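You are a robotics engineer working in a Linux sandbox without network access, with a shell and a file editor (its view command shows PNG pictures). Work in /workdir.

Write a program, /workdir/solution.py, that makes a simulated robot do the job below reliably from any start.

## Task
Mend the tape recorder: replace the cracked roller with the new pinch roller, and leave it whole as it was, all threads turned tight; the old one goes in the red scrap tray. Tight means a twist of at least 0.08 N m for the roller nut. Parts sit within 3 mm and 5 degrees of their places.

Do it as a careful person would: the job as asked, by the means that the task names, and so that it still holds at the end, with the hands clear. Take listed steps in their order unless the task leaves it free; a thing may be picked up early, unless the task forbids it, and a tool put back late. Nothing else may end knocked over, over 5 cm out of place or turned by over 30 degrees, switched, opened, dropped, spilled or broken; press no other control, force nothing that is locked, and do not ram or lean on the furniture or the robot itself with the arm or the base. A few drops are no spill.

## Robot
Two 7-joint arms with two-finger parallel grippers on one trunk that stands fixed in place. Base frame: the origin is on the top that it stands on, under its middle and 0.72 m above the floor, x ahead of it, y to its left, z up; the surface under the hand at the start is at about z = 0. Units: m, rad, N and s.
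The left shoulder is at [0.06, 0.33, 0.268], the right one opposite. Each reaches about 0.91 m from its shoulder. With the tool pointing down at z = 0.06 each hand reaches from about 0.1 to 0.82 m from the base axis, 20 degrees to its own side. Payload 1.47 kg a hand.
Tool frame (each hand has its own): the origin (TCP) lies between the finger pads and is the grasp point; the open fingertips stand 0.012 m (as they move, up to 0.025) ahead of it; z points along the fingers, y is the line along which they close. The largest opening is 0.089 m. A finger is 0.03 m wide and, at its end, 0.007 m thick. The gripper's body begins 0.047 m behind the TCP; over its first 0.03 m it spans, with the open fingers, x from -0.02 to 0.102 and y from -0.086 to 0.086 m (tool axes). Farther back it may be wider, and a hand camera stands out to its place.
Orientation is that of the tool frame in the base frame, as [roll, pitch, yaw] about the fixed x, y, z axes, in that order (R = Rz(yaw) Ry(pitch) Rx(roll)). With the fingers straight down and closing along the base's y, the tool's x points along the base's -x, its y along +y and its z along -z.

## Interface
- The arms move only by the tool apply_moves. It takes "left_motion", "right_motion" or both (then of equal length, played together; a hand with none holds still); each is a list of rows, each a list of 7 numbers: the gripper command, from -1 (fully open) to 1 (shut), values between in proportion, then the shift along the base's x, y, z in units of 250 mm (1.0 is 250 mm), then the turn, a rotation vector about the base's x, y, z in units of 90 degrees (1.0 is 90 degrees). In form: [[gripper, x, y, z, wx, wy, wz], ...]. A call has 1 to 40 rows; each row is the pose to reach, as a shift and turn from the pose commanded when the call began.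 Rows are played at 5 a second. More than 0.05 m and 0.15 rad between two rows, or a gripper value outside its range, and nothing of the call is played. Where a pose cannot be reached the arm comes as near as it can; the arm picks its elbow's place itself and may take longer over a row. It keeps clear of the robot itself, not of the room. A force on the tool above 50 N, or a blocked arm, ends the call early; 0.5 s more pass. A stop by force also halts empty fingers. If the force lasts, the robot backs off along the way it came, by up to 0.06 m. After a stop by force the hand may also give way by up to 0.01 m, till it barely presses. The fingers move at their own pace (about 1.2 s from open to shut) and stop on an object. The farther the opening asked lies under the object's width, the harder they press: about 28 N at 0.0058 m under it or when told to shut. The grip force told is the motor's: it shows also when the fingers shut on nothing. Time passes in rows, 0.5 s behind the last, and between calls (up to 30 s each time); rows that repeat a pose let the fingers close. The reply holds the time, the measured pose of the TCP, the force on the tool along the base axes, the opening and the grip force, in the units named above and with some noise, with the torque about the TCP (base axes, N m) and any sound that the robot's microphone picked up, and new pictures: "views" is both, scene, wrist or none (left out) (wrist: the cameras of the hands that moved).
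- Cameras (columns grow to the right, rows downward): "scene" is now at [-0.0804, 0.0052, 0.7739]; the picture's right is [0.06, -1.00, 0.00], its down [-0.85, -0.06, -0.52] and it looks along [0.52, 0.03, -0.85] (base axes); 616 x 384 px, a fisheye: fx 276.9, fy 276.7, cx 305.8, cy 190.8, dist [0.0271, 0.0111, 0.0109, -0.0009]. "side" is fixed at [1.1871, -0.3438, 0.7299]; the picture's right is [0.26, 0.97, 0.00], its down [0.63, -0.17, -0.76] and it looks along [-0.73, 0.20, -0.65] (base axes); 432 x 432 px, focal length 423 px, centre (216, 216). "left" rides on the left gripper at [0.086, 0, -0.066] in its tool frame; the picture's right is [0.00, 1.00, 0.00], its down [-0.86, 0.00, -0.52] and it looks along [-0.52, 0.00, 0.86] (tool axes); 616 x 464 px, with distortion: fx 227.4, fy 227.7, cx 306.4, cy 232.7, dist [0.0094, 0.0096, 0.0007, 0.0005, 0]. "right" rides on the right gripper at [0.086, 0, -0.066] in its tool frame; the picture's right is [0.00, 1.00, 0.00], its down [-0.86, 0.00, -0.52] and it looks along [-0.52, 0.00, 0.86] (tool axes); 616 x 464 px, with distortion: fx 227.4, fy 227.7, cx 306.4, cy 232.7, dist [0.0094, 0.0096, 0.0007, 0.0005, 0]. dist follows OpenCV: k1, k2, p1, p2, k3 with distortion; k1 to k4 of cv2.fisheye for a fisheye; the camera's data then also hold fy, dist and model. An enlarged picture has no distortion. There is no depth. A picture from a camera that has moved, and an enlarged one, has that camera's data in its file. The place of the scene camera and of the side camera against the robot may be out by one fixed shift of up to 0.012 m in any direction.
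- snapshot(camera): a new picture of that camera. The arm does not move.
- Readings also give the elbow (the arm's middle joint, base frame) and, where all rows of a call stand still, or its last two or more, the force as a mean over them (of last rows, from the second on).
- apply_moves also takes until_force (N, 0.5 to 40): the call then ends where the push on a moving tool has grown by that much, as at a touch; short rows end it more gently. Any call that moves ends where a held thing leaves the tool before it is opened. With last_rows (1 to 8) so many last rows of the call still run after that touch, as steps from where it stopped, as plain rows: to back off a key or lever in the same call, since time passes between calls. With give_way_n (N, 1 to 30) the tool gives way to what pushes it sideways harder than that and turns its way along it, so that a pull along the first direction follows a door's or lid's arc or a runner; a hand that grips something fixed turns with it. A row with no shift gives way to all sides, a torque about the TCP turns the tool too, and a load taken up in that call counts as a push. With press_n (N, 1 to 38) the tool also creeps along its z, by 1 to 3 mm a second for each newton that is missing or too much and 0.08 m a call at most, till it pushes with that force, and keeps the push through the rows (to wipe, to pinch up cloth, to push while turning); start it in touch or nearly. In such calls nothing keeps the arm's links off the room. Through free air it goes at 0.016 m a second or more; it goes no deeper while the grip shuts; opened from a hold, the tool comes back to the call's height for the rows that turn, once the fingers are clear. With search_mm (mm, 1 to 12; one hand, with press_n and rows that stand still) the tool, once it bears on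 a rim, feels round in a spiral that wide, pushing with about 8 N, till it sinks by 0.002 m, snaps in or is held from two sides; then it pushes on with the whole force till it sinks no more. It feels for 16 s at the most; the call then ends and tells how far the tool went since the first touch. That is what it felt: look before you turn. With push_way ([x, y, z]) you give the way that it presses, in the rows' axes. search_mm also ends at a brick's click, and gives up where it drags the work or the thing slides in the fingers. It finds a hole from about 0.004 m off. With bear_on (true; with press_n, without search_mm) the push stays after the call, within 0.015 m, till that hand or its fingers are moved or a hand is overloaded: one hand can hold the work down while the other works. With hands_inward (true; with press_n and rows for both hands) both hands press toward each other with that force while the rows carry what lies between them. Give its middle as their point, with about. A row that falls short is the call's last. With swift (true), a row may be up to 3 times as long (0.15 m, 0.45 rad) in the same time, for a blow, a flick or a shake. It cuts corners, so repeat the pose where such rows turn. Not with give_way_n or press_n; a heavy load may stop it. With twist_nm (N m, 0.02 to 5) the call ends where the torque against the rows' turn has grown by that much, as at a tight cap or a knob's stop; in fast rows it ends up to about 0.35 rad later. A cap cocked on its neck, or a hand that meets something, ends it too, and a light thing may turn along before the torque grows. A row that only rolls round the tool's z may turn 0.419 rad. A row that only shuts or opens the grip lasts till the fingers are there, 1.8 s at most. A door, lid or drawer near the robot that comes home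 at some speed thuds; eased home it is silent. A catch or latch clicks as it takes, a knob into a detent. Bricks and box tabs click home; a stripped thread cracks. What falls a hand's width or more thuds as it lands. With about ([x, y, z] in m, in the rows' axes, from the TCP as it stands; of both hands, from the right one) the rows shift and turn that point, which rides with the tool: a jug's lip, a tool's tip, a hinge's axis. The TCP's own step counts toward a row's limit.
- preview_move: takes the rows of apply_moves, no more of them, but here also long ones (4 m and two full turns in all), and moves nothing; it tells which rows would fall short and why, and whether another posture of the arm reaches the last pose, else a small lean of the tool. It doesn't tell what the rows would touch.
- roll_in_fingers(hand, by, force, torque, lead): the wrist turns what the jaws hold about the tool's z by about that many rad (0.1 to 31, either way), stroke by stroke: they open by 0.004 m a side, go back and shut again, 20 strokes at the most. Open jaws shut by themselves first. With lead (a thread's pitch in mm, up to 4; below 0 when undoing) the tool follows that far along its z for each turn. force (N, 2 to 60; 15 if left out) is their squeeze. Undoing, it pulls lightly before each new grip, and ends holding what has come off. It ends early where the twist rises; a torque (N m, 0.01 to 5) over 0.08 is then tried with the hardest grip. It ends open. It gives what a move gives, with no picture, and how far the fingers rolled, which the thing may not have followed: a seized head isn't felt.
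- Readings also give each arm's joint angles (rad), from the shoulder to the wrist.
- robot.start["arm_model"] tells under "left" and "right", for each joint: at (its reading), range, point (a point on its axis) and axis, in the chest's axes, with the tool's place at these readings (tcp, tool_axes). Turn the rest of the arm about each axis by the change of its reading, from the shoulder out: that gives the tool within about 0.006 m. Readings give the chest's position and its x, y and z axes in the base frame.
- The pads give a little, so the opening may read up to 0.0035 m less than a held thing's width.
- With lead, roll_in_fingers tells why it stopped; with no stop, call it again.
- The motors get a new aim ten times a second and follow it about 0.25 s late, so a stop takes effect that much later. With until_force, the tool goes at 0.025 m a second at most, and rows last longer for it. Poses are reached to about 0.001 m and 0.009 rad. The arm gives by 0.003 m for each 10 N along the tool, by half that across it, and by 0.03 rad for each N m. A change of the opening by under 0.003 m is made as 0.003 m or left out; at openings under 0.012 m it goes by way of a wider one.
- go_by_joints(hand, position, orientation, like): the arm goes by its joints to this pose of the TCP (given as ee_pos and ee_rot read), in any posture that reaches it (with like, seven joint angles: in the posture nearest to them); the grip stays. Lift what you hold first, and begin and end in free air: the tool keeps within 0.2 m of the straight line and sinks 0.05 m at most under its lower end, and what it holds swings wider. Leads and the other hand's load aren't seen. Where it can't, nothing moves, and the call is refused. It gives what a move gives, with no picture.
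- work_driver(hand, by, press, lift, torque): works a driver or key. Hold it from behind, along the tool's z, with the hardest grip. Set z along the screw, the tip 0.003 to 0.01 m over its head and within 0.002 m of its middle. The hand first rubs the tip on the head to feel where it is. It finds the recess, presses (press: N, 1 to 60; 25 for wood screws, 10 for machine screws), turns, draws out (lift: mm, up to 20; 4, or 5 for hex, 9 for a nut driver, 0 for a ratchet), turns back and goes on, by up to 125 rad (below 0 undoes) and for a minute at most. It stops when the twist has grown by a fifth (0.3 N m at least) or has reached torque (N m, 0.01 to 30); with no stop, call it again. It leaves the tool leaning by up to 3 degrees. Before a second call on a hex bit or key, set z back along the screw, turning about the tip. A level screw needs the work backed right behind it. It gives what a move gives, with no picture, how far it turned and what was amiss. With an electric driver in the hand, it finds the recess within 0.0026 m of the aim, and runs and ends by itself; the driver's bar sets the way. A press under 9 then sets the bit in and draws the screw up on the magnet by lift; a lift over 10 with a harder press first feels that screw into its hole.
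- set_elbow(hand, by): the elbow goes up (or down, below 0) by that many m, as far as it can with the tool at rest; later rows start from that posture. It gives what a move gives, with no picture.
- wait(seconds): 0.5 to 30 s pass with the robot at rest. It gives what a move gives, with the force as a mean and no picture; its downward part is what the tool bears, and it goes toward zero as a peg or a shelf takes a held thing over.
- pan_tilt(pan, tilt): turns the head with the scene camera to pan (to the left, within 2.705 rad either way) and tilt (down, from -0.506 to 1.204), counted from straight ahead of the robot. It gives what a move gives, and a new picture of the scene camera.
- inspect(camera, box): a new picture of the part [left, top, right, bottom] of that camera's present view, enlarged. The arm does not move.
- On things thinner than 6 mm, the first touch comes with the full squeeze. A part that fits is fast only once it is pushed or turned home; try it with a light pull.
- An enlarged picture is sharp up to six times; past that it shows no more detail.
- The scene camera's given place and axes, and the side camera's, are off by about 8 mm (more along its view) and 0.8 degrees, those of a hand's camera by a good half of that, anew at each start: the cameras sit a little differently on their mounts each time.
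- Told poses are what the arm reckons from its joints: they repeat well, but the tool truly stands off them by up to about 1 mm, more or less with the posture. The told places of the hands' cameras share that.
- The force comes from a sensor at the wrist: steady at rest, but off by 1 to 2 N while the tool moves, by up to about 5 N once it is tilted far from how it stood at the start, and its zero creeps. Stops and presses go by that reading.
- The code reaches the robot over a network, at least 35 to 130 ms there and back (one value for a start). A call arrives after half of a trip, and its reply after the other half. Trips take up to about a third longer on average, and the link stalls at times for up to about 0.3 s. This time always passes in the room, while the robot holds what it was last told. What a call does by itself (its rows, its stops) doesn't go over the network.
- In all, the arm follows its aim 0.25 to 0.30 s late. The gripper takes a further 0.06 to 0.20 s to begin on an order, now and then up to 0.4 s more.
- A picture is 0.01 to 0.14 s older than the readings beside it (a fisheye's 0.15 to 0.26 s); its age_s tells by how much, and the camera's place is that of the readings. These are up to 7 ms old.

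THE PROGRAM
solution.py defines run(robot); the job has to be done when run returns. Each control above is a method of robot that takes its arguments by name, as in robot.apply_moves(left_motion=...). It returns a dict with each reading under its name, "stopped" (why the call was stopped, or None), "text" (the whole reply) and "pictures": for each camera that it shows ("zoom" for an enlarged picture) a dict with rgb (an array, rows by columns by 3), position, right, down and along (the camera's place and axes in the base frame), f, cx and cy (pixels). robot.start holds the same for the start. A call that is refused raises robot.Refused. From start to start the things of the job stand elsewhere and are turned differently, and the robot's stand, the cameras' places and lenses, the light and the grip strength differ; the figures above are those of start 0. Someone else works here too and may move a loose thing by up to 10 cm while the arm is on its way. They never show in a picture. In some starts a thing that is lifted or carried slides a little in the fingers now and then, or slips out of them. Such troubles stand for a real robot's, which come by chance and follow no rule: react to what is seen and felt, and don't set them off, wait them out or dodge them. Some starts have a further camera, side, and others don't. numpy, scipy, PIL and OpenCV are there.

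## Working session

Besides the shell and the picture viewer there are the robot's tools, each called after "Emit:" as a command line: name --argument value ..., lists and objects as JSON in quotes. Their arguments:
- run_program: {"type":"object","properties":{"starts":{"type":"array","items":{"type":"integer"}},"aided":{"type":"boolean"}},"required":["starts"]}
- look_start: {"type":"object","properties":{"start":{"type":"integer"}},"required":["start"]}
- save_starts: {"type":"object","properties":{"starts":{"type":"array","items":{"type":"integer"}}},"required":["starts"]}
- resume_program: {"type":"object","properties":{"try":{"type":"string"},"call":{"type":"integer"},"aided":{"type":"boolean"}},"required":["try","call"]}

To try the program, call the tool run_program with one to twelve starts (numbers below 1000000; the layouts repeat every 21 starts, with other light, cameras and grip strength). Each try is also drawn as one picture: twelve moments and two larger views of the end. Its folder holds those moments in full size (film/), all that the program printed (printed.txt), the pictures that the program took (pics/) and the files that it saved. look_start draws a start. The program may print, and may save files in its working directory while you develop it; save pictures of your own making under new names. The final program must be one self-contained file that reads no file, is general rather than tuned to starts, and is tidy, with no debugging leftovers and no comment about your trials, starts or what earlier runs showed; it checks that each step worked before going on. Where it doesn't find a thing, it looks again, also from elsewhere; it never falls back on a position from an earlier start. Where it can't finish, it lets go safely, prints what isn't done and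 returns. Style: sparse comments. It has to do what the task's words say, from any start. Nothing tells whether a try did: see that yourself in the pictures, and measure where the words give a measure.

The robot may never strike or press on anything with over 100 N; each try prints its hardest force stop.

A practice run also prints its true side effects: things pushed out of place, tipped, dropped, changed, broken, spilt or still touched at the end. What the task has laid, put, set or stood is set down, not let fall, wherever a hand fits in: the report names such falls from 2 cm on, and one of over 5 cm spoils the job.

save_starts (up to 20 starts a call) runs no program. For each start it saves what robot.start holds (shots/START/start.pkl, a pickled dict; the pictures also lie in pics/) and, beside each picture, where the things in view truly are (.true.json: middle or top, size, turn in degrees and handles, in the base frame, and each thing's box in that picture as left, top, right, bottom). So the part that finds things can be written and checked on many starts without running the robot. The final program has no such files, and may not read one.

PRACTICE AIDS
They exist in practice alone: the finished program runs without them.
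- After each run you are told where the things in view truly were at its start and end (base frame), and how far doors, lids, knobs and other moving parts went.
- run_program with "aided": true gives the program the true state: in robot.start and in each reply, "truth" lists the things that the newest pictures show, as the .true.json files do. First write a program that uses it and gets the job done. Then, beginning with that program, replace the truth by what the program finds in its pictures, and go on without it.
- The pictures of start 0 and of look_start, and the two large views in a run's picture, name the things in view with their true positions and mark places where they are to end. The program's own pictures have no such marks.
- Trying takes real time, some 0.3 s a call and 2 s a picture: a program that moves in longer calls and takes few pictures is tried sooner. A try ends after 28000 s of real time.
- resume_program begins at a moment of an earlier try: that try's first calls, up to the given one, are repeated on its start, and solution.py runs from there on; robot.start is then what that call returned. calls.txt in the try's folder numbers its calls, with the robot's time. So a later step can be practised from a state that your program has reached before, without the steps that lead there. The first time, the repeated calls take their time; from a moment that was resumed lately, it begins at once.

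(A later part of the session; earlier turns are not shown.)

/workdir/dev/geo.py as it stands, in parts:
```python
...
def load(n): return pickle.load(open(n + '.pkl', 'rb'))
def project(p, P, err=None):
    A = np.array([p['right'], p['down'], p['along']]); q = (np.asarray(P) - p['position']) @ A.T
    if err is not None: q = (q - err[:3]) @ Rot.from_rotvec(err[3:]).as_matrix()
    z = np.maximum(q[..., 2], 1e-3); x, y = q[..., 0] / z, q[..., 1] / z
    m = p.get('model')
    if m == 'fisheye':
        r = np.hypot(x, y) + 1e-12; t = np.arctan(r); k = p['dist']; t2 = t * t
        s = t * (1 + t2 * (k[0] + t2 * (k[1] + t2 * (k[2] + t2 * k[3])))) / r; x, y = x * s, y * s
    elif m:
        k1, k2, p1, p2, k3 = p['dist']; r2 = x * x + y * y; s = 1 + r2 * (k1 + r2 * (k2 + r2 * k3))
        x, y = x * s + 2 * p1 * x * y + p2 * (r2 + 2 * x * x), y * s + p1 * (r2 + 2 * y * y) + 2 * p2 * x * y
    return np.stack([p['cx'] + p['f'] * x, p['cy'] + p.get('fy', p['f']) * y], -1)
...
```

View /tmp/v/a.png

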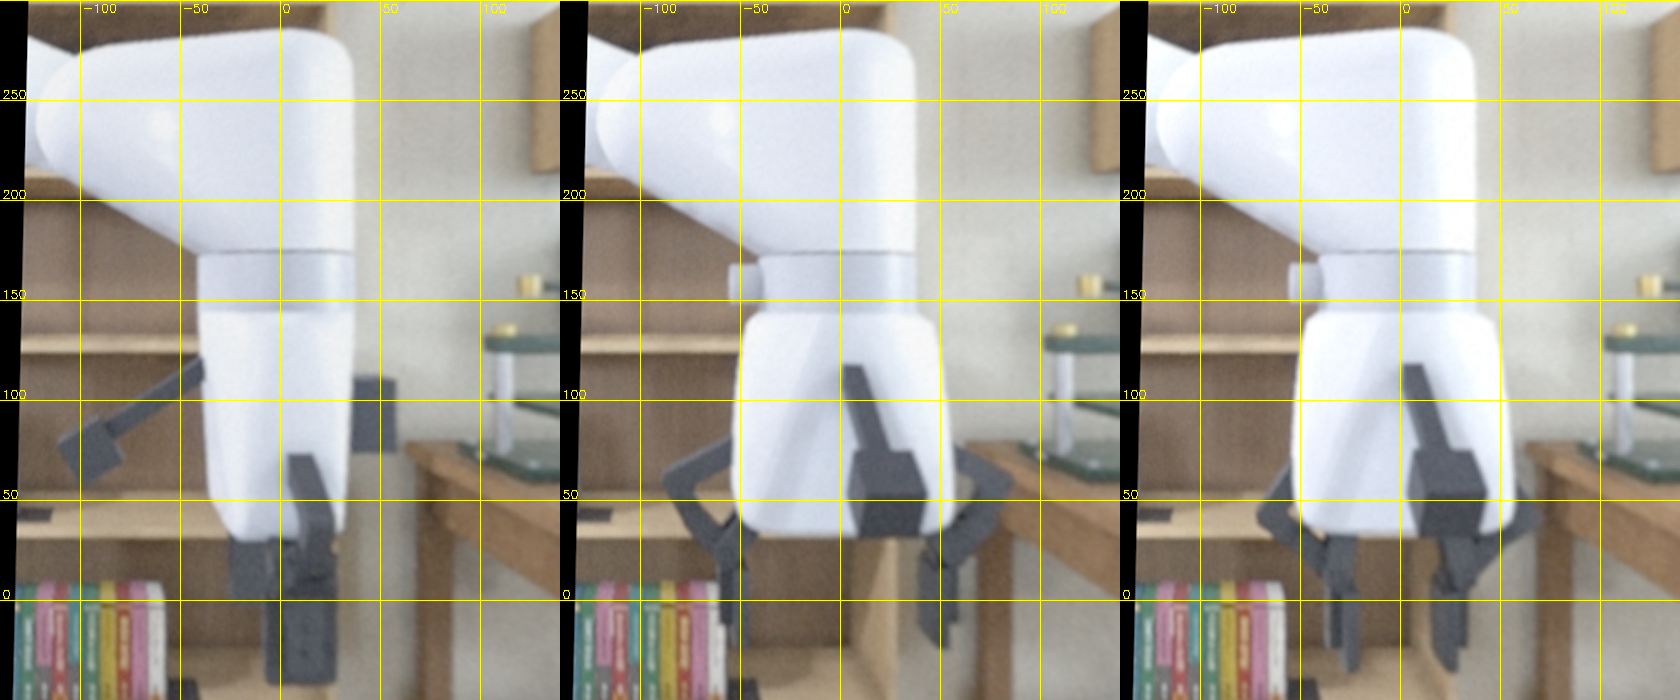

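```bash
cd /workdir; cat > dev/ba.py <<'E'
import sys; sys.path.insert(0,'/workdir/dev')
from geo import *
from scipy.optimize import least_squares
def ring(x,y,z,r,n):
    a=(np.arange(n)+.5)*2*np.pi/n; c,s=np.cos(a),np.sin(a)
    return np.stack([x+r*c,y+r*s,z+0*a,-s,c,0*a],1)
def rect(x,y,z,hx,hy,nx,ny):
    u=np.linspace(-.85,.85,nx); v=np.linspace(-.8,.8,ny); o=[]
    for sg in (-1,1):
        o.append(np.stack([x+hx*u,y+sg*hy+0*u,z+0*u,-sg+0*u,0*u,0*u],1))
        if ny: o.append(np.stack([x+sg*hx+0*v,y+hy*v,z+0*v,0*v,sg+0*v,0*v],1))
    return np.vstack(o)
G0=dict(dx=.139,dy=.119,dz=.083,dcy=0,rx=.07,ry=.05,rz=.1,rr=.062,kx=.108,ky=-.085,kz=.095,kr=.012,
  ep=.026,ehx=.0115,ey=-.104,ehy=.009,ez=.089,cy=-.058,chx=.0655,chy=.0265,cz=.119,lp=.006,lhx=.055,lhy=.0008,lz=.1192,ly=-.058,
  py=-.058,phx=.0625,phy=.0235,pz=.085,nx=.036,ny=-.062,nz=.114,nr=.011,hr=.0029,oz=.101,orr=.014)
def model(g,cover):
    g=type('g',(),g); o={}
    o['deck']=rect(0,g.dcy,g.dz,g.dx,g.dy,30,30)
    o['reel']=np.vstack([ring(s*g.rx,g.ry,g.rz,g.rr,60) for s in(-1,1)])
    o['knob']=np.vstack([ring(s*g.kx,g.ky,g.kz,g.kr,20) for s in(-1,1)])
    o['keys']=np.vstack([rect(k*g.ep,g.ey,g.ez,g.ehx,g.ehy,4,4) for k in(-1.5,-.5,.5,1.5)])
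    if cover:
        o['cover']=rect(0,g.cy,g.cz,g.chx,g.chy,30,20)
        o['lines']=np.vstack([rect(0,g.ly+k*g.lp,g.lz,g.lhx,g.lhy,12,0) for k in(-1,0,1)])
    else:
        o['plate']=rect(0,g.py,g.pz,g.phx,g.phy,40,20)
        o['nut']=ring(g.nx,g.ny,g.nz,g.nr,40); o['hole']=ring(g.nx,g.ny,g.nz,g.hr,16)
    names=np.concatenate([[k]*len(v) for k,v in o.items()])
    return np.vstack(list(o.values())),names
def place(M,x):
    R=Rot.from_euler('z',x[3]).as_matrix(); return M[:,:3]@R.T+x[:3],M[:,3:]@R.T
def grads(p,s=0.9):
    f=cv2.GaussianBlur(p['rgb'].astype(np.float32),(0,0),s)
    return cv2.Sobel(f,-1,1,0,scale=1/8),cv2.Sobel(f,-1,0,1,scale=1/8)
def measure(p,P,T,err,reach):
    if 'g' not in p: p['g']=grads(p)
    uv=project(p,P,err); t=project(p,P+1e-4*T,err)-uv; t/=np.linalg.norm(t,axis=1)[:,None]+1e-12; n=np.stack([t[:,1],-t[:,0]],1)
    o=np.arange(-reach-.5,reach+.6,.5); at=(uv[:,None]+o[None,:,None]*n[:,None]).astype(np.float32)
    gx,gy=[cv2.remap(g,at[...,0],at[...,1],cv2.INTER_CUBIC) for g in p['g']]
    ac=np.linalg.norm(gx*n[:,0,None,None]+gy*n[:,1,None,None],axis=2); al=np.linalg.norm(gx*t[:,0,None,None]+gy*t[:,1,None,None],axis=2)
    pk=(ac[:,1:-1]>=ac[:,:-2])&(ac[:,1:-1]>ac[:,2:])&(ac[:,1:-1]>2.5*al[:,1:-1])&(ac[:,1:-1]>3)
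    sc=pk*ac[:,1:-1]/(ac[:,1:-1]+12)*np.exp(-.5*(o[1:-1]/reach)**2); i=sc.argmax(1)+1; r=np.arange(len(i))
    a,b,c=ac[r,i-1],ac[r,i],ac[r,i+1]; d=o[i]+.25*(a-c)/np.minimum(a-2*b+c,-1e-6)
    h,w=p['rgb'].shape[:2]; ok=(sc.max(1)>0)&(uv>4).all(1)&(uv[:,0]<w-5)&(uv[:,1]<h-5)
    return ok,uv+d[:,None]*n,n
def run(sets,g,free,reaches=(20,12,8,5,3,2,2)):
    # sets: list of (pics[(pic,cover)], pose0, err0)
    S=[(ps,np.array(x,float),np.array(e,float)) for ps,x,e in sets]
    for it,reach in enumerate(reaches):
        fr=free if it>=3 else []
        obs=[]
        for ps,x,e in S:
            obs.append([measure(p,*place(model(g,c)[0],x),e,max(2,reach*p['f']/600)) for p,c in ps])
        def res(v,detail=False):
            gg=dict(g); gg.update(zip(fr,v[10*len(S):])); out=[]; nm=[]; Ms={c:model(gg,c) for c in(0,1)}
            for k,(ps,_,_) in enumerate(S):
                x,e=v[10*k:10*k+4],v[10*k+4:10*k+10]
                for (p,c),(ok,uv,n) in zip(ps,obs[k]):
                    out.append(((project(p,place(Ms[c][0],x)[0][ok],e)-uv[ok])*n[ok]).sum(1)); nm.append(Ms[c][1][ok])
            if detail: return out,nm
            return np.concatenate(out+[[v[10*k+2]/.00005 for k in range(len(S))],(v[10*len(S):]-[G0[k] for k in fr])/.005])
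        v0=np.concatenate([np.r_[x,e] for _,x,e in S]+[[g[k] for k in fr]])
        v=least_squares(res,v0,loss='cauchy',f_scale=max(.5,reach/4),x_scale=1e-3,max_nfev=25).x
        g=dict(g); g.update(zip(fr,v[10*len(S):])); S=[(ps,v[10*k:10*k+4],v[10*k+4:10*k+10]) for k,(ps,_,_) in enumerate(S)]
    out,nm=res(v,True)
    for _,x,e in S: print('pose',x[:3].round(5),np.degrees(x[3]).round(3),'cam',(e[:3]*1000).round(2),np.degrees(e[3:]).round(3))
    print('per view med|r|',[round(float(np.median(abs(o))),2) for o in out])
    a,b=np.concatenate(out),np.concatenate(nm)
    print({k:(int((b==k).sum()),round(float(np.median(abs(a[b==k]))),2)) for k in np.unique(b)})
    print({k:round(float(v)*1000,2) for k,v in g.items()})
    return S,g
def draw(p,M,x,e):
    i=cv2.resize(p['rgb'][...,::-1],None,fx=1,fy=1).copy()
    for u,v in project(p,place(M,x)[0],e):
        if abs(u)<2000 and abs(v)<2000: cv2.circle(i,(int(round(u)),int(round(v))),1,(255,0,255),-1)
    return i
if __name__=='__main__':
    d='/workdir/runs/014_start10/'
    ps=[(load(d+f'{t}{k}z'),t in 'ab') for t in 'abcd' for k in range(4)]
    S,g=run([(ps,[.465,.051,0,np.radians(-178)],[-.002,-.007,.004,0,0,0])],G0,[k for k in G0 if k not in('cz','oz','orr','lhx')],(20,12,8,8,5,3,2,2))
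    pickle.dump((S[0][1:],g),open('/tmp/ba.pkl','wb'))
    ims=[cv2.resize(draw(p,model(g,c)[0],*S[0][1:]),(616,464)) for p,c in [ps[i] for i in (0,3,5,8,11,14)]]
    cv2.imwrite('/tmp/v/a.png',np.vstack([np.hstack(ims[:3]),np.hstack(ims[3:])]))
E
time python3 dev/ba.py
```

```text
pose [0.4649  0.05232 0.     ] -178.596 cam [ 2.25 -7.47 -3.96] [-0.376 -0.128  0.141]
per view med|r| [0.31, 0.33, 0.35, 0.23, 0.24, 0.22, 0.47, 0.17, 0.3, 0.44, 0.27, 0.57, 0.28, 0.52, 0.47, 0.25]
{np.str_('cover'): (693, 0.22), np.str_('deck'): (412, 0.26), np.str_('hole'): (116, 0.45), np.str_('keys'): (616, 0.35), np.str_('knob'): (120, 0.28), np.str_('lines'): (576, 0.27), np.str_('nut'): (235, 0.52), np.str_('plate'): (541, 0.32), np.str_('reel'): (509, 0.44)}
{'dx': 137.9, 'dy': 117.76, 'dz': 84.48, 'dcy': 0.32, 'rx': 69.73, 'ry': 50.45, 'rz': 94.03, 'rr': 63.36, 'kx': 111.74, 'ky': -87.53, 'kz': 91.84, 'kr': 11.75, 'ep': 26.01, 'ehx': 11.5, 'ey': -105.61, 'ehy': 8.83, 'ez': 87.67, 'cy': -57.55, 'chx': 65.43, 'chy': 26.32, 'cz': 119.0, 'lp': 6.0, 'lhx': 55.0, 'lhy': 0.81, 'lz': 119.64, 'ly': -57.66, 'py': -57.55, 'phx': 63.03, 'phy': 23.93, 'pz': 84.72, 'nx': 35.93, 'ny': -61.55, 'nz': 114.07, 'nr': 10.65, 'hr': 2.82, 'oz': 101.0, 'orr': 14.0}
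real	0m6.256s
user	0m11.438s
sys	0m0.156s
```

View /tmp/v/a.png

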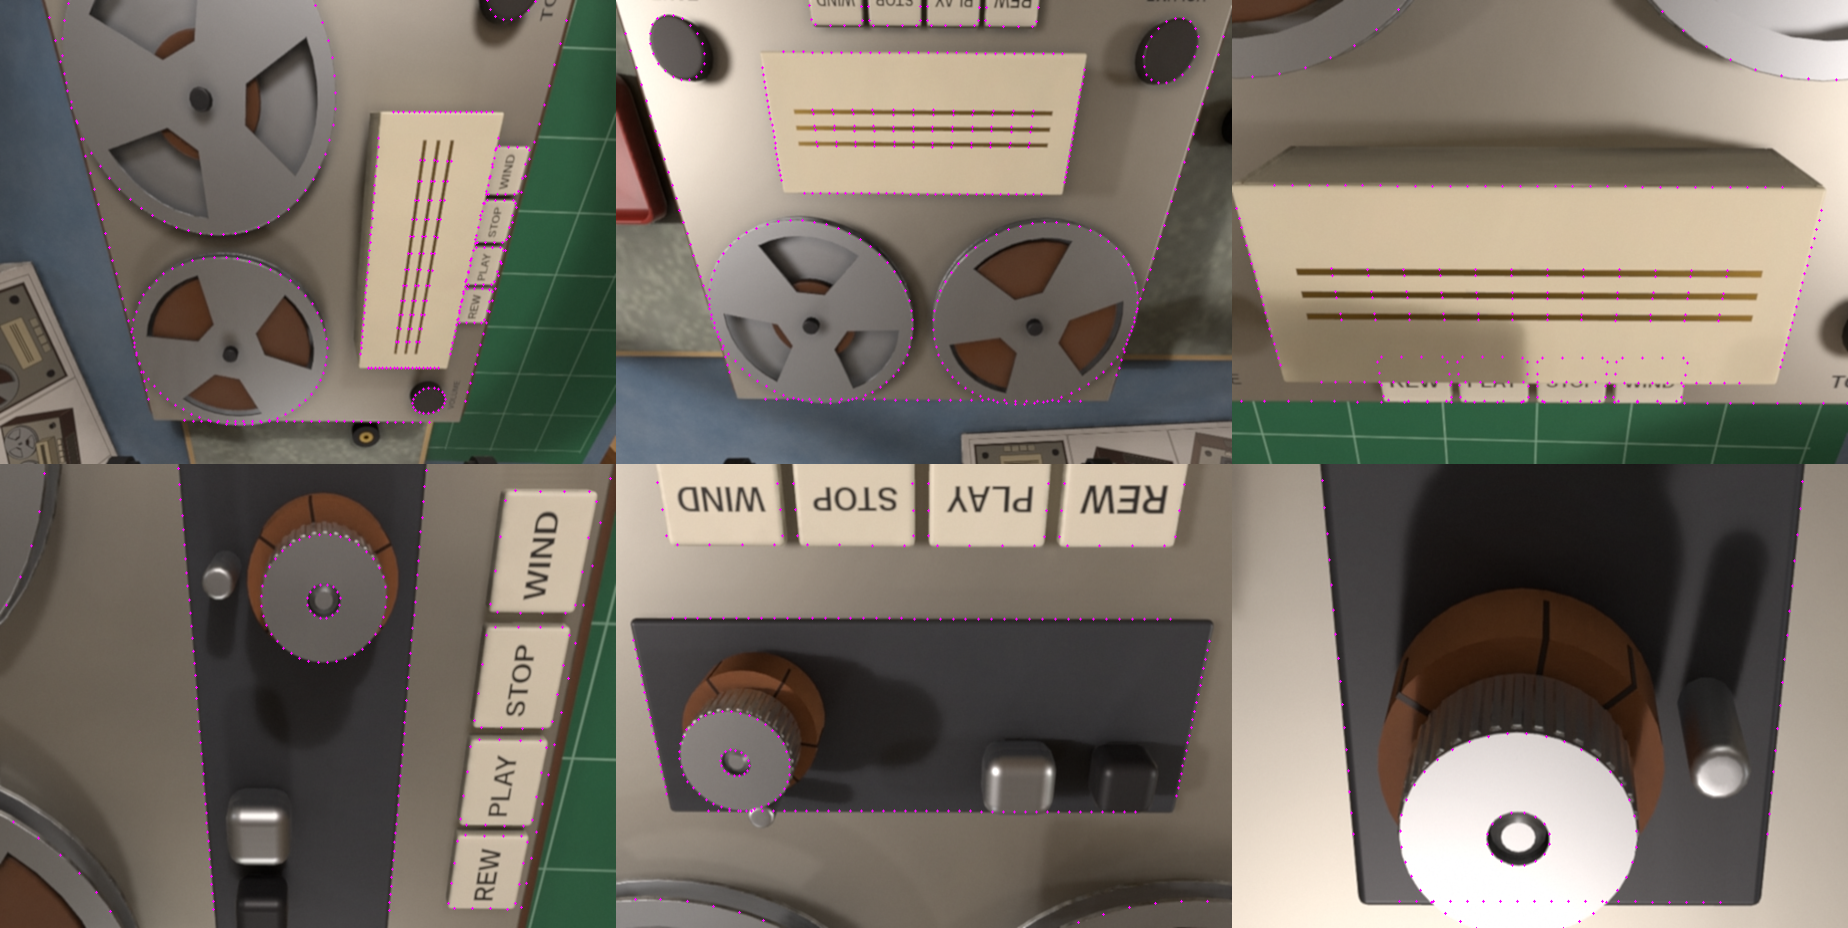

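```bash
cd /workdir; cat > dev/a_vision.py <<'E'
"""Replace the pinch roller of a tape recorder with one hand and its camera.

Things are found by matching their edges to the pictures. The recorder's frame has its origin on
the table under its middle, x toward the tray and y toward the reels. A part's frame has its origin
in the middle of its underside.
"""
from functools import cached_property
from itertools import product

import cv2
import numpy as np
from scipy.spatial.transform import Rotation

UP = np.array([0.0, 0.0, 1.0])
DEG = np.pi / 180


class Setback(Exception):
    """A step did not work and may be tried again."""


# ---------------------------------------------------------------- geometry

def spin(vector):
    return Rotation.from_rotvec(np.array(vector, float)).as_matrix()


def spin_of(matrix):
    return Rotation.from_matrix(matrix).as_rotvec()


def wrap(angle):
    return (angle + np.pi) % (2 * np.pi) - np.pi


def swing(a, b):
    """The least rotation vector that turns direction a into b."""
    axis = np.cross(a, b)
    return axis * np.arctan2(np.linalg.norm(axis), a @ b) / (np.linalg.norm(axis) + 1e-12)


class Pose:
    def __init__(self, p=(0, 0, 0), R=np.eye(3)):
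        self.p, self.R = np.array(p, float), R

    def __matmul__(self, other):
        return Pose(self.at(other.p), self.R @ other.R)

    def inv(self):
        return Pose(-self.p @ self.R, self.R.T)

    def at(self, points):
        return np.asarray(points) @ self.R.T + self.p

    def local(self, points):
        return (np.asarray(points) - self.p) @ self.R

    def moved(self, shift, turn=(0, 0, 0)):
        return Pose(self.p + shift, spin(turn) @ self.R)

    def raised(self, height):
        return Pose(self.p + height * UP, self.R)

    @property
    def yaw(self):
        return np.arctan2(self.R[1, 0], self.R[0, 0])

    @property
    def tilt(self):
        return np.arccos(min(1.0, abs(self.R[2, 2])))


def flat(x, y, z=0.0, yaw=0.0):
    return Pose((x, y, z), spin(yaw * UP))


def box(x, y, half_x, half_y, bottom, top):
    return np.array([[x - half_x, y - half_y, bottom], [x + half_x, y + half_y, top]])


def ring(x, y, z, radius, count, facing=0):
    """Edge samples, a row each: point, direction, and the normal of a side that must face us."""
    angle = (np.arange(count) + 0.5) * 2 * np.pi / count
    out = np.column_stack([np.cos(angle), np.sin(angle), 0 * angle])
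    return np.hstack([[x, y, z] + radius * out, np.cross(UP, out), facing * out])


def rectangle(x, y, z, half_x, half_y, count_x, count_y, facing=0):
    rows = []
    for sign in (-1, 1):
        rows += [[x + t * half_x, y + sign * half_y, z, 1, 0, 0, 0, sign * facing, 0]
                 for t in np.linspace(-0.85, 0.85, count_x)]
        rows += [[x + sign * half_x, y + t * half_y, z, 0, 1, 0, sign * facing, 0, 0]
                 for t in np.linspace(-0.8, 0.8, count_y)]
    return np.array(rows)


def placed(edges, pose):
    return np.hstack([pose.at(edges[:, :3]), edges[:, 3:6] @ pose.R.T, edges[:, 6:] @ pose.R.T])


# ---------------------------------------------------------------- the things

class Part:
    def __init__(self, name, length, width, height, face, foot, orange=None):
        self.name, self.length, self.width, self.height = name, length, width, height
        self.face, self.edges, self.orange = face, np.vstack([face, foot]), orange
        self.round = length == width
        self.box = box(0, 0, length / 2, width / 2, 0, height)


def roller(name, orange):
    face = np.vstack([ring(0, 0, 0.012, r, n) for r, n in ((0.014, 60), (0.0065, 44), (0.0028, 20))])
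    return Part(name, 0.028, 0.028, 0.012, face, ring(0, 0, 0, 0.014, 60, facing=1), orange)


OLD_ROLLER = roller("cracked roller", orange=True)
NEW_ROLLER = roller("new roller", orange=False)
NUT = Part("roller nut", 0.022, 0.022, 0.012,
           np.vstack([ring(0, 0, 0.012, 0.0106, 64), ring(0, 0, 0.012, 0.00285, 28)]),
           ring(0, 0, 0, 0.0108, 40, facing=1))
COVER = Part("head cover", 0.131, 0.053, 0.036,
             np.vstack([rectangle(0, 0, 0.036, 0.0655, 0.0264, 30, 20)]
                       + [rectangle(0, y, 0.0366, 0.055, 0.0008, 10, 0) for y in (-0.006, 0, 0.006)]),
             rectangle(0, 0, 0, 0.0655, 0.0264, 12, 12, facing=1))

BOARD_TOP, DECK_TOP, REEL_TOP, TRAY_FLOOR = 0.008, 0.0845, 0.094, 0.012
DECK_EDGES = np.vstack(
    [rectangle(0, 0, DECK_TOP, 0.138, 0.1178, 30, 30)]
    + [ring(x, 0.05, REEL_TOP, 0.0634, 60) for x in (-0.0697, 0.0697)]
    + [ring(x, -0.088, 0.092, 0.0118, 20) for x in (-0.1118, 0.1118)]
    + [rectangle(x, -0.106, 0.0877, 0.0115, 0.0088, 4, 4) for x in (-0.039, -0.013, 0.013, 0.039)])
PLATE_EDGES = rectangle(0, -0.058, 0.0847, 0.063, 0.0239, 50, 24)
BOARD_EDGES = rectangle(0, 0, BOARD_TOP, 0.33, 0.13, 30, 14)
TRAY_EDGES = rectangle(0, 0, 0.03, 0.055, 0.045, 24, 20)

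COVER_SEAT = flat(0, -0.058, 0.083)
ROLLER_SEAT = flat(0.036, -0.062, 0.089)
NUT_SEAT = flat(0.036, -0.062, 0.102)


# ---------------------------------------------------------------- the hand's shape

def fingertip(gap):
    """How far the fingertips stand ahead of the TCP."""
    return np.interp(gap, [0, 0.022, 0.028, 0.04, 0.053, 0.07, 0.089],
                     [0.0243, 0.0254, 0.0252, 0.0242, 0.0226, 0.0189, 0.0124])


def hand_boxes(gap):
    tip, boxes = fingertip(gap), [box(0, 0, 0.038, 0.055, -0.15, -0.04)]
    for sign in (-1, 1):
        boxes += [box(0, sign * (gap / 2 + 0.004), 0.015, 0.004, -0.02, tip),
                  box(0, sign * (gap / 2 + 0.009), 0.016, 0.009, -0.04, tip - 0.018),
                  box(0, sign * (gap / 2 + 0.025), 0.008, 0.022, -0.075, tip - 0.045)]
    return boxes


# ---------------------------------------------------------------- seeing

class View:
    """A picture. mount corrects the camera's told pose; blinds are (pose, box) that hide things."""

    def __init__(self, picture, mount=Pose(), blinds=()):
        self.lens, self.mount, self.blinds = picture, mount, list(blinds)
        self.rgb = picture["rgb"].astype(np.float32)
        self.told = Pose(picture["position"],
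                         np.column_stack([picture["right"], picture["down"], picture["along"]]))

    @property
    def camera(self):
        return self.told @ self.mount

    def project(self, points):
        lens, q = self.lens, self.camera.local(points)
        depth = np.maximum(q[..., 2], 0.005)
        x, y = q[..., 0] / depth, q[..., 1] / depth
        r2, k = x * x + y * y + 1e-12, lens.get("dist")
        if lens.get("model") == "fisheye":
            angle = np.arctan(np.sqrt(r2))
            scale = angle * np.polyval([*k[::-1], 1], angle ** 2) / np.sqrt(r2)
            x, y = x * scale, y * scale
        elif k is not None:
            scale = np.polyval([k[4], k[1], k[0], 1], np.minimum(r2, 4))
            x, y = (x * scale + 2 * k[2] * x * y + k[3] * (r2 + 2 * x * x),
                    y * scale + 2 * k[3] * x * y + k[2] * (r2 + 2 * y * y))
        return np.stack([lens["cx"] + lens["f"] * x, lens["cy"] + lens.get("fy", lens["f"]) * y], -1)

    def pixel_at(self, point):
        return max(self.camera.local(point)[2], 0.02) / self.lens["f"]

    def in_frame(self, points):
        uv = self.project(points)
        inside = ((uv > 4) & (uv < np.array(self.rgb.shape[1::-1]) - 5)).all(-1)
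        return inside & (self.camera.local(points)[..., 2] > 0.02)

    def shows(self, points):
        seen = self.in_frame(points)
        for pose, corners in self.blinds:
            eye = pose.local(self.camera.p)
            ray = pose.local(points) - eye + 1e-12
            a, b = (corners[0] - eye) / ray, (corners[1] - eye) / ray
            enter, leave = np.minimum(a, b).max(-1), np.maximum(a, b).min(-1)
            seen &= ~((enter < leave) & (leave > 0) & (enter < 0.99))
        return seen

    def sample(self, image, uv):
        uv = np.clip(uv, -9, 9999).astype(np.float32)
        return cv2.remap(image, uv[..., 0], uv[..., 1], cv2.INTER_CUBIC, borderMode=cv2.BORDER_REPLICATE)

    def colour(self, points):
        return np.median(self.sample(self.rgb, self.project(points)[None])[0], axis=0)

    @cached_property
    def slopes(self):
        """The colour gradients and the level of their noise."""
        gx, gy = gradients(self.rgb, 1.0)
        return gx, gy, max(1.5, 2.5 * np.percentile(np.linalg.norm(gx, axis=2), 35))

    def edges_near(self, edges, reach):
        """For edge samples in the base frame: which show, which are found, where, and their normals."""
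        points = edges[:, :3]
        to_eye = self.camera.p - points
        facing = (edges[:, 6:] * to_eye).sum(1) / np.linalg.norm(to_eye, axis=1)
        shown = self.shows(points) & ((facing > 0.08) | ~edges[:, 6:].any(1))
        uv = self.project(points)
        along = self.project(points + 1e-4 * edges[:, 3:6]) - uv
        along /= np.linalg.norm(along, axis=1, keepdims=True) + 1e-12
        normal = along[:, ::-1] * [1, -1]
        offsets = np.arange(-reach - 0.5, reach + 0.6, 0.5)
        gx, gy, noise = self.slopes
        gx, gy = (self.sample(g, uv[:, None] + offsets[:, None] * normal[:, None]) for g in (gx, gy))
        cross, slant = (np.linalg.norm(gx * d[:, :1, None] + gy * d[:, 1:, None], axis=2)
                        for d in (normal, along))
        before, here, after = cross[:, :-2], cross[:, 1:-1], cross[:, 2:]
        peak = (here >= before) & (here > after) & (here > noise) & (here > 2.2 * slant[:, 1:-1])
        merit = peak * here / (here + 4 * noise) * np.exp(-0.5 * (offsets[1:-1] / reach) ** 2)
        best = np.arange(len(uv)), merit.argmax(1)
        bend = np.minimum(before[best] - 2 * here[best] + after[best], -1e-6)
        offset = offsets[1:-1][best[1]] + np.clip(0.25 * (before[best] - after[best]) / bend, -0.5, 0.5)
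        return shown, shown & (merit[best] > 0), uv + offset[:, None] * normal, normal

    def edge_directions(self, centre, cells, cell):
        """The level plane round centre seen from above: its edges' doubled angles as unit vectors."""
        steps = np.arange(-cells, cells + 1) * cell
        x, y = np.meshgrid(steps, steps)
        points = centre + np.stack([x, y, 0 * x], -1)
        smooth = cv2.GaussianBlur(self.rgb, (0, 0), max(0.3, 0.45 * cell / self.pixel_at(centre)))
        gx, gy = gradients(self.sample(smooth, self.project(points)), 0.6)
        xx, yy, xy = (gx * gx).sum(2), (gy * gy).sum(2), (gx * gy).sum(2)
        weight = self.shows(points) / (xx + yy + 40)
        return np.dstack([(yy - xx) * weight, -2 * xy * weight]).astype(np.float32)


def gradients(image, blur):
    smooth = cv2.GaussianBlur(image, (0, 0), blur)
    return cv2.Sobel(smooth, -1, 1, 0, scale=0.125), cv2.Sobel(smooth, -1, 0, 1, scale=0.125)


def sweep(view, edges, centre, radius, cell, yaws=(0.0,), count=1):
    """The best (score, pose) for a level thing within radius of centre."""
    centre = np.array(centre, float)
    span, size = int(radius / cell) + 1, int(np.hypot(edges[:, 0], edges[:, 1]).max() / cell) + 2
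    scores = np.zeros((len(yaws), 2 * span + 1, 2 * span + 1), np.float32)
    layer = np.round(edges[:, 2] / (2 * cell))
    for level in np.unique(layer):
        group = edges[layer == level]
        field = view.edge_directions(centre + group[:, 2].mean() * UP, span + size, cell)
        for score, yaw in zip(scores, yaws):
            turned = placed(group, flat(0, 0, 0, yaw))
            column, row = np.round(turned[:, :2].T / cell).astype(int) + size
            angle = 2 * np.arctan2(turned[:, 4], turned[:, 3])
            stencil = np.zeros((2 * size + 1, 2 * size + 1, 2), np.float32)
            np.add.at(stencil, (row, column), np.column_stack([np.cos(angle), np.sin(angle)]))
            score += cv2.matchTemplate(field, stencil, cv2.TM_CCORR) / len(edges)
    found, apart = [], min(size // 2, 12)
    for _ in range(count):
        k, row, column = np.unravel_index(scores.argmax(), scores.shape)
        place = centre + cell * np.array([column - span, row - span, 0])
        found.append((scores[k, row, column], flat(*place, yaws[k])))
        scores[:, max(0, row - apart):row + apart + 1, max(0, column - apart):column + apart + 1] = -1
    return found


def fit(views, edges, pose, play, reach, mount_play=(0,) * 6):
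    """Fit a pose to the pictures' edges, which lie up to reach (m) off.

    play tells how far each of its shifts and turns may be out; with mount_play the camera's mount
    is fitted too. Gives the pose, the share of the edges that show and the share of those that fit.
    """
    play = np.array([*play, *mount_play], float)
    free, mount = np.flatnonzero(play), views[0].mount

    def apply(x):
        step = np.zeros(12)
        step[free] = x * play[free]
        if any(mount_play):
            for view in views:
                view.mount = mount @ Pose(step[6:9], spin(step[9:]))
        return pose.moved(step[:3], step[3:6])

    def misfit(x):
        points = apply(x).at(edges[:, :3])
        return np.concatenate([((view.project(points[found]) - uv[found]) * normal[found]).sum(1)
                               for view, (_, found, uv, normal) in zip(views, marks)])

    x, unit = np.zeros(len(free)), np.eye(len(free))
    widest = max(2.5, reach / views[0].pixel_at(pose.at(edges[:, :3].mean(0))))
    for pixels in [*np.geomspace(widest, 2.5, 5), 2.5]:
        world = placed(edges, apply(x))
        marks = [view.edges_near(world, pixels) for view in views]
        for _ in range(3):
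            r = misfit(x)
            slope = np.column_stack([(misfit(x + 1e-3 * e) - r) / 1e-3 for e in unit])
            spread = pixels / 4
            weight = 1 / (spread ** 2 + r ** 2) * min(1, 60 * len(views) / (len(r) + 1))
            x = x - np.linalg.solve(slope.T * weight @ slope + unit, slope.T * weight @ r + x)
    shown = sum(mark[0].sum() for mark in marks)
    fitting = (np.abs(misfit(x)) < 1.3).sum()
    return apply(x), shown / (len(edges) * len(views)), fitting / max(shown, 1)
E
cat > /tmp/t1.py <<'E'
import sys,json,pickle,time; sys.path.insert(0,'/workdir/dev')
from a_vision import *
E_=np.vstack([DECK_EDGES[:280],placed(COVER.face[:100],COVER_SEAT),BOARD_EDGES])
for s in list(range(24))+[42]:
    d=pickle.load(open(f'/workdir/shots/{s}/start.pkl','rb')); t={x['name']:x for x in json.load(open(f'/workdir/shots/{s}/pics/000_scene.true.json'))['things']}['tape recorder']
    t0=time.time(); c=sweep(View(d['pictures']['scene']),E_,(0.47,0,0),0.35,0.004,np.arange(0,360,3)*DEG,3)
    p=c[0][1]; print(s,[round(float(a),2) for a,_ in c],((p.p-t['centre'])[:2]*1000).round(),round(wrap(p.yaw-t['yaw']*DEG)/DEG),round(time.time()-t0,1))
E
python3 /tmp/t1.py
```

```text
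0 [0.53, 0.26, 0.25] [13.  6.] 1 2.5
1 [0.69, 0.34, 0.27] [-16.  -5.] 3 2.4
2 [0.7, 0.34, 0.3] [-4. -9.] 2 2.4
3 [0.65, 0.26, 0.25] [-10.  22.] 0 2.5
4 [0.64, 0.28, 0.27] [21. 15.] 0 2.4
5 [0.7, 0.29, 0.26] [10. 13.] -1 2.4
6 [0.66, 0.27, 0.25] [  7. -10.] -1 2.4
7 [0.6, 0.24, 0.23] [26.  4.] 0 2.4
8 [0.65, 0.33, 0.29] [ 5. -7.] 0 2.5
9 [0.7, 0.31, 0.29] [-8.  9.] 0 2.5
10 [0.69, 0.31, 0.3] [ 9. 13.] 1 2.7
11 [0.73, 0.32, 0.3] [ -9. -14.] 1 2.6
12 [0.63, 0.28, 0.27] [-7. -4.] -1 2.6
13 [0.61, 0.27, 0.26] [-1. 14.] 1 2.6
14 [0.67, 0.27, 0.27] [1. 6.] 1 2.6
15 [0.74, 0.33, 0.3] [-18. -16.] 0 2.5
16 [0.72, 0.29, 0.29] [-4. -3.] 1 2.4
17 [0.52, 0.28, 0.23] [-6.  0.] 0 2.3
18 [0.7, 0.34, 0.26] [-10.  -8.] 1 2.3
19 [0.64, 0.29, 0.28] [-19. -20.] 2 2.3
20 [0.61, 0.3, 0.25] [-1. 16.] 0 2.3
21 [0.62, 0.3, 0.28] [17. -2.] 1 2.2
22 [0.73, 0.3, 0.28] [-12.  11.] 0 2.2
23 [0.67, 0.3, 0.3] [-12.  15.] 2 2.2
42 [0.62, 0.31, 0.29] [-11. -10.] 1 2.2
```

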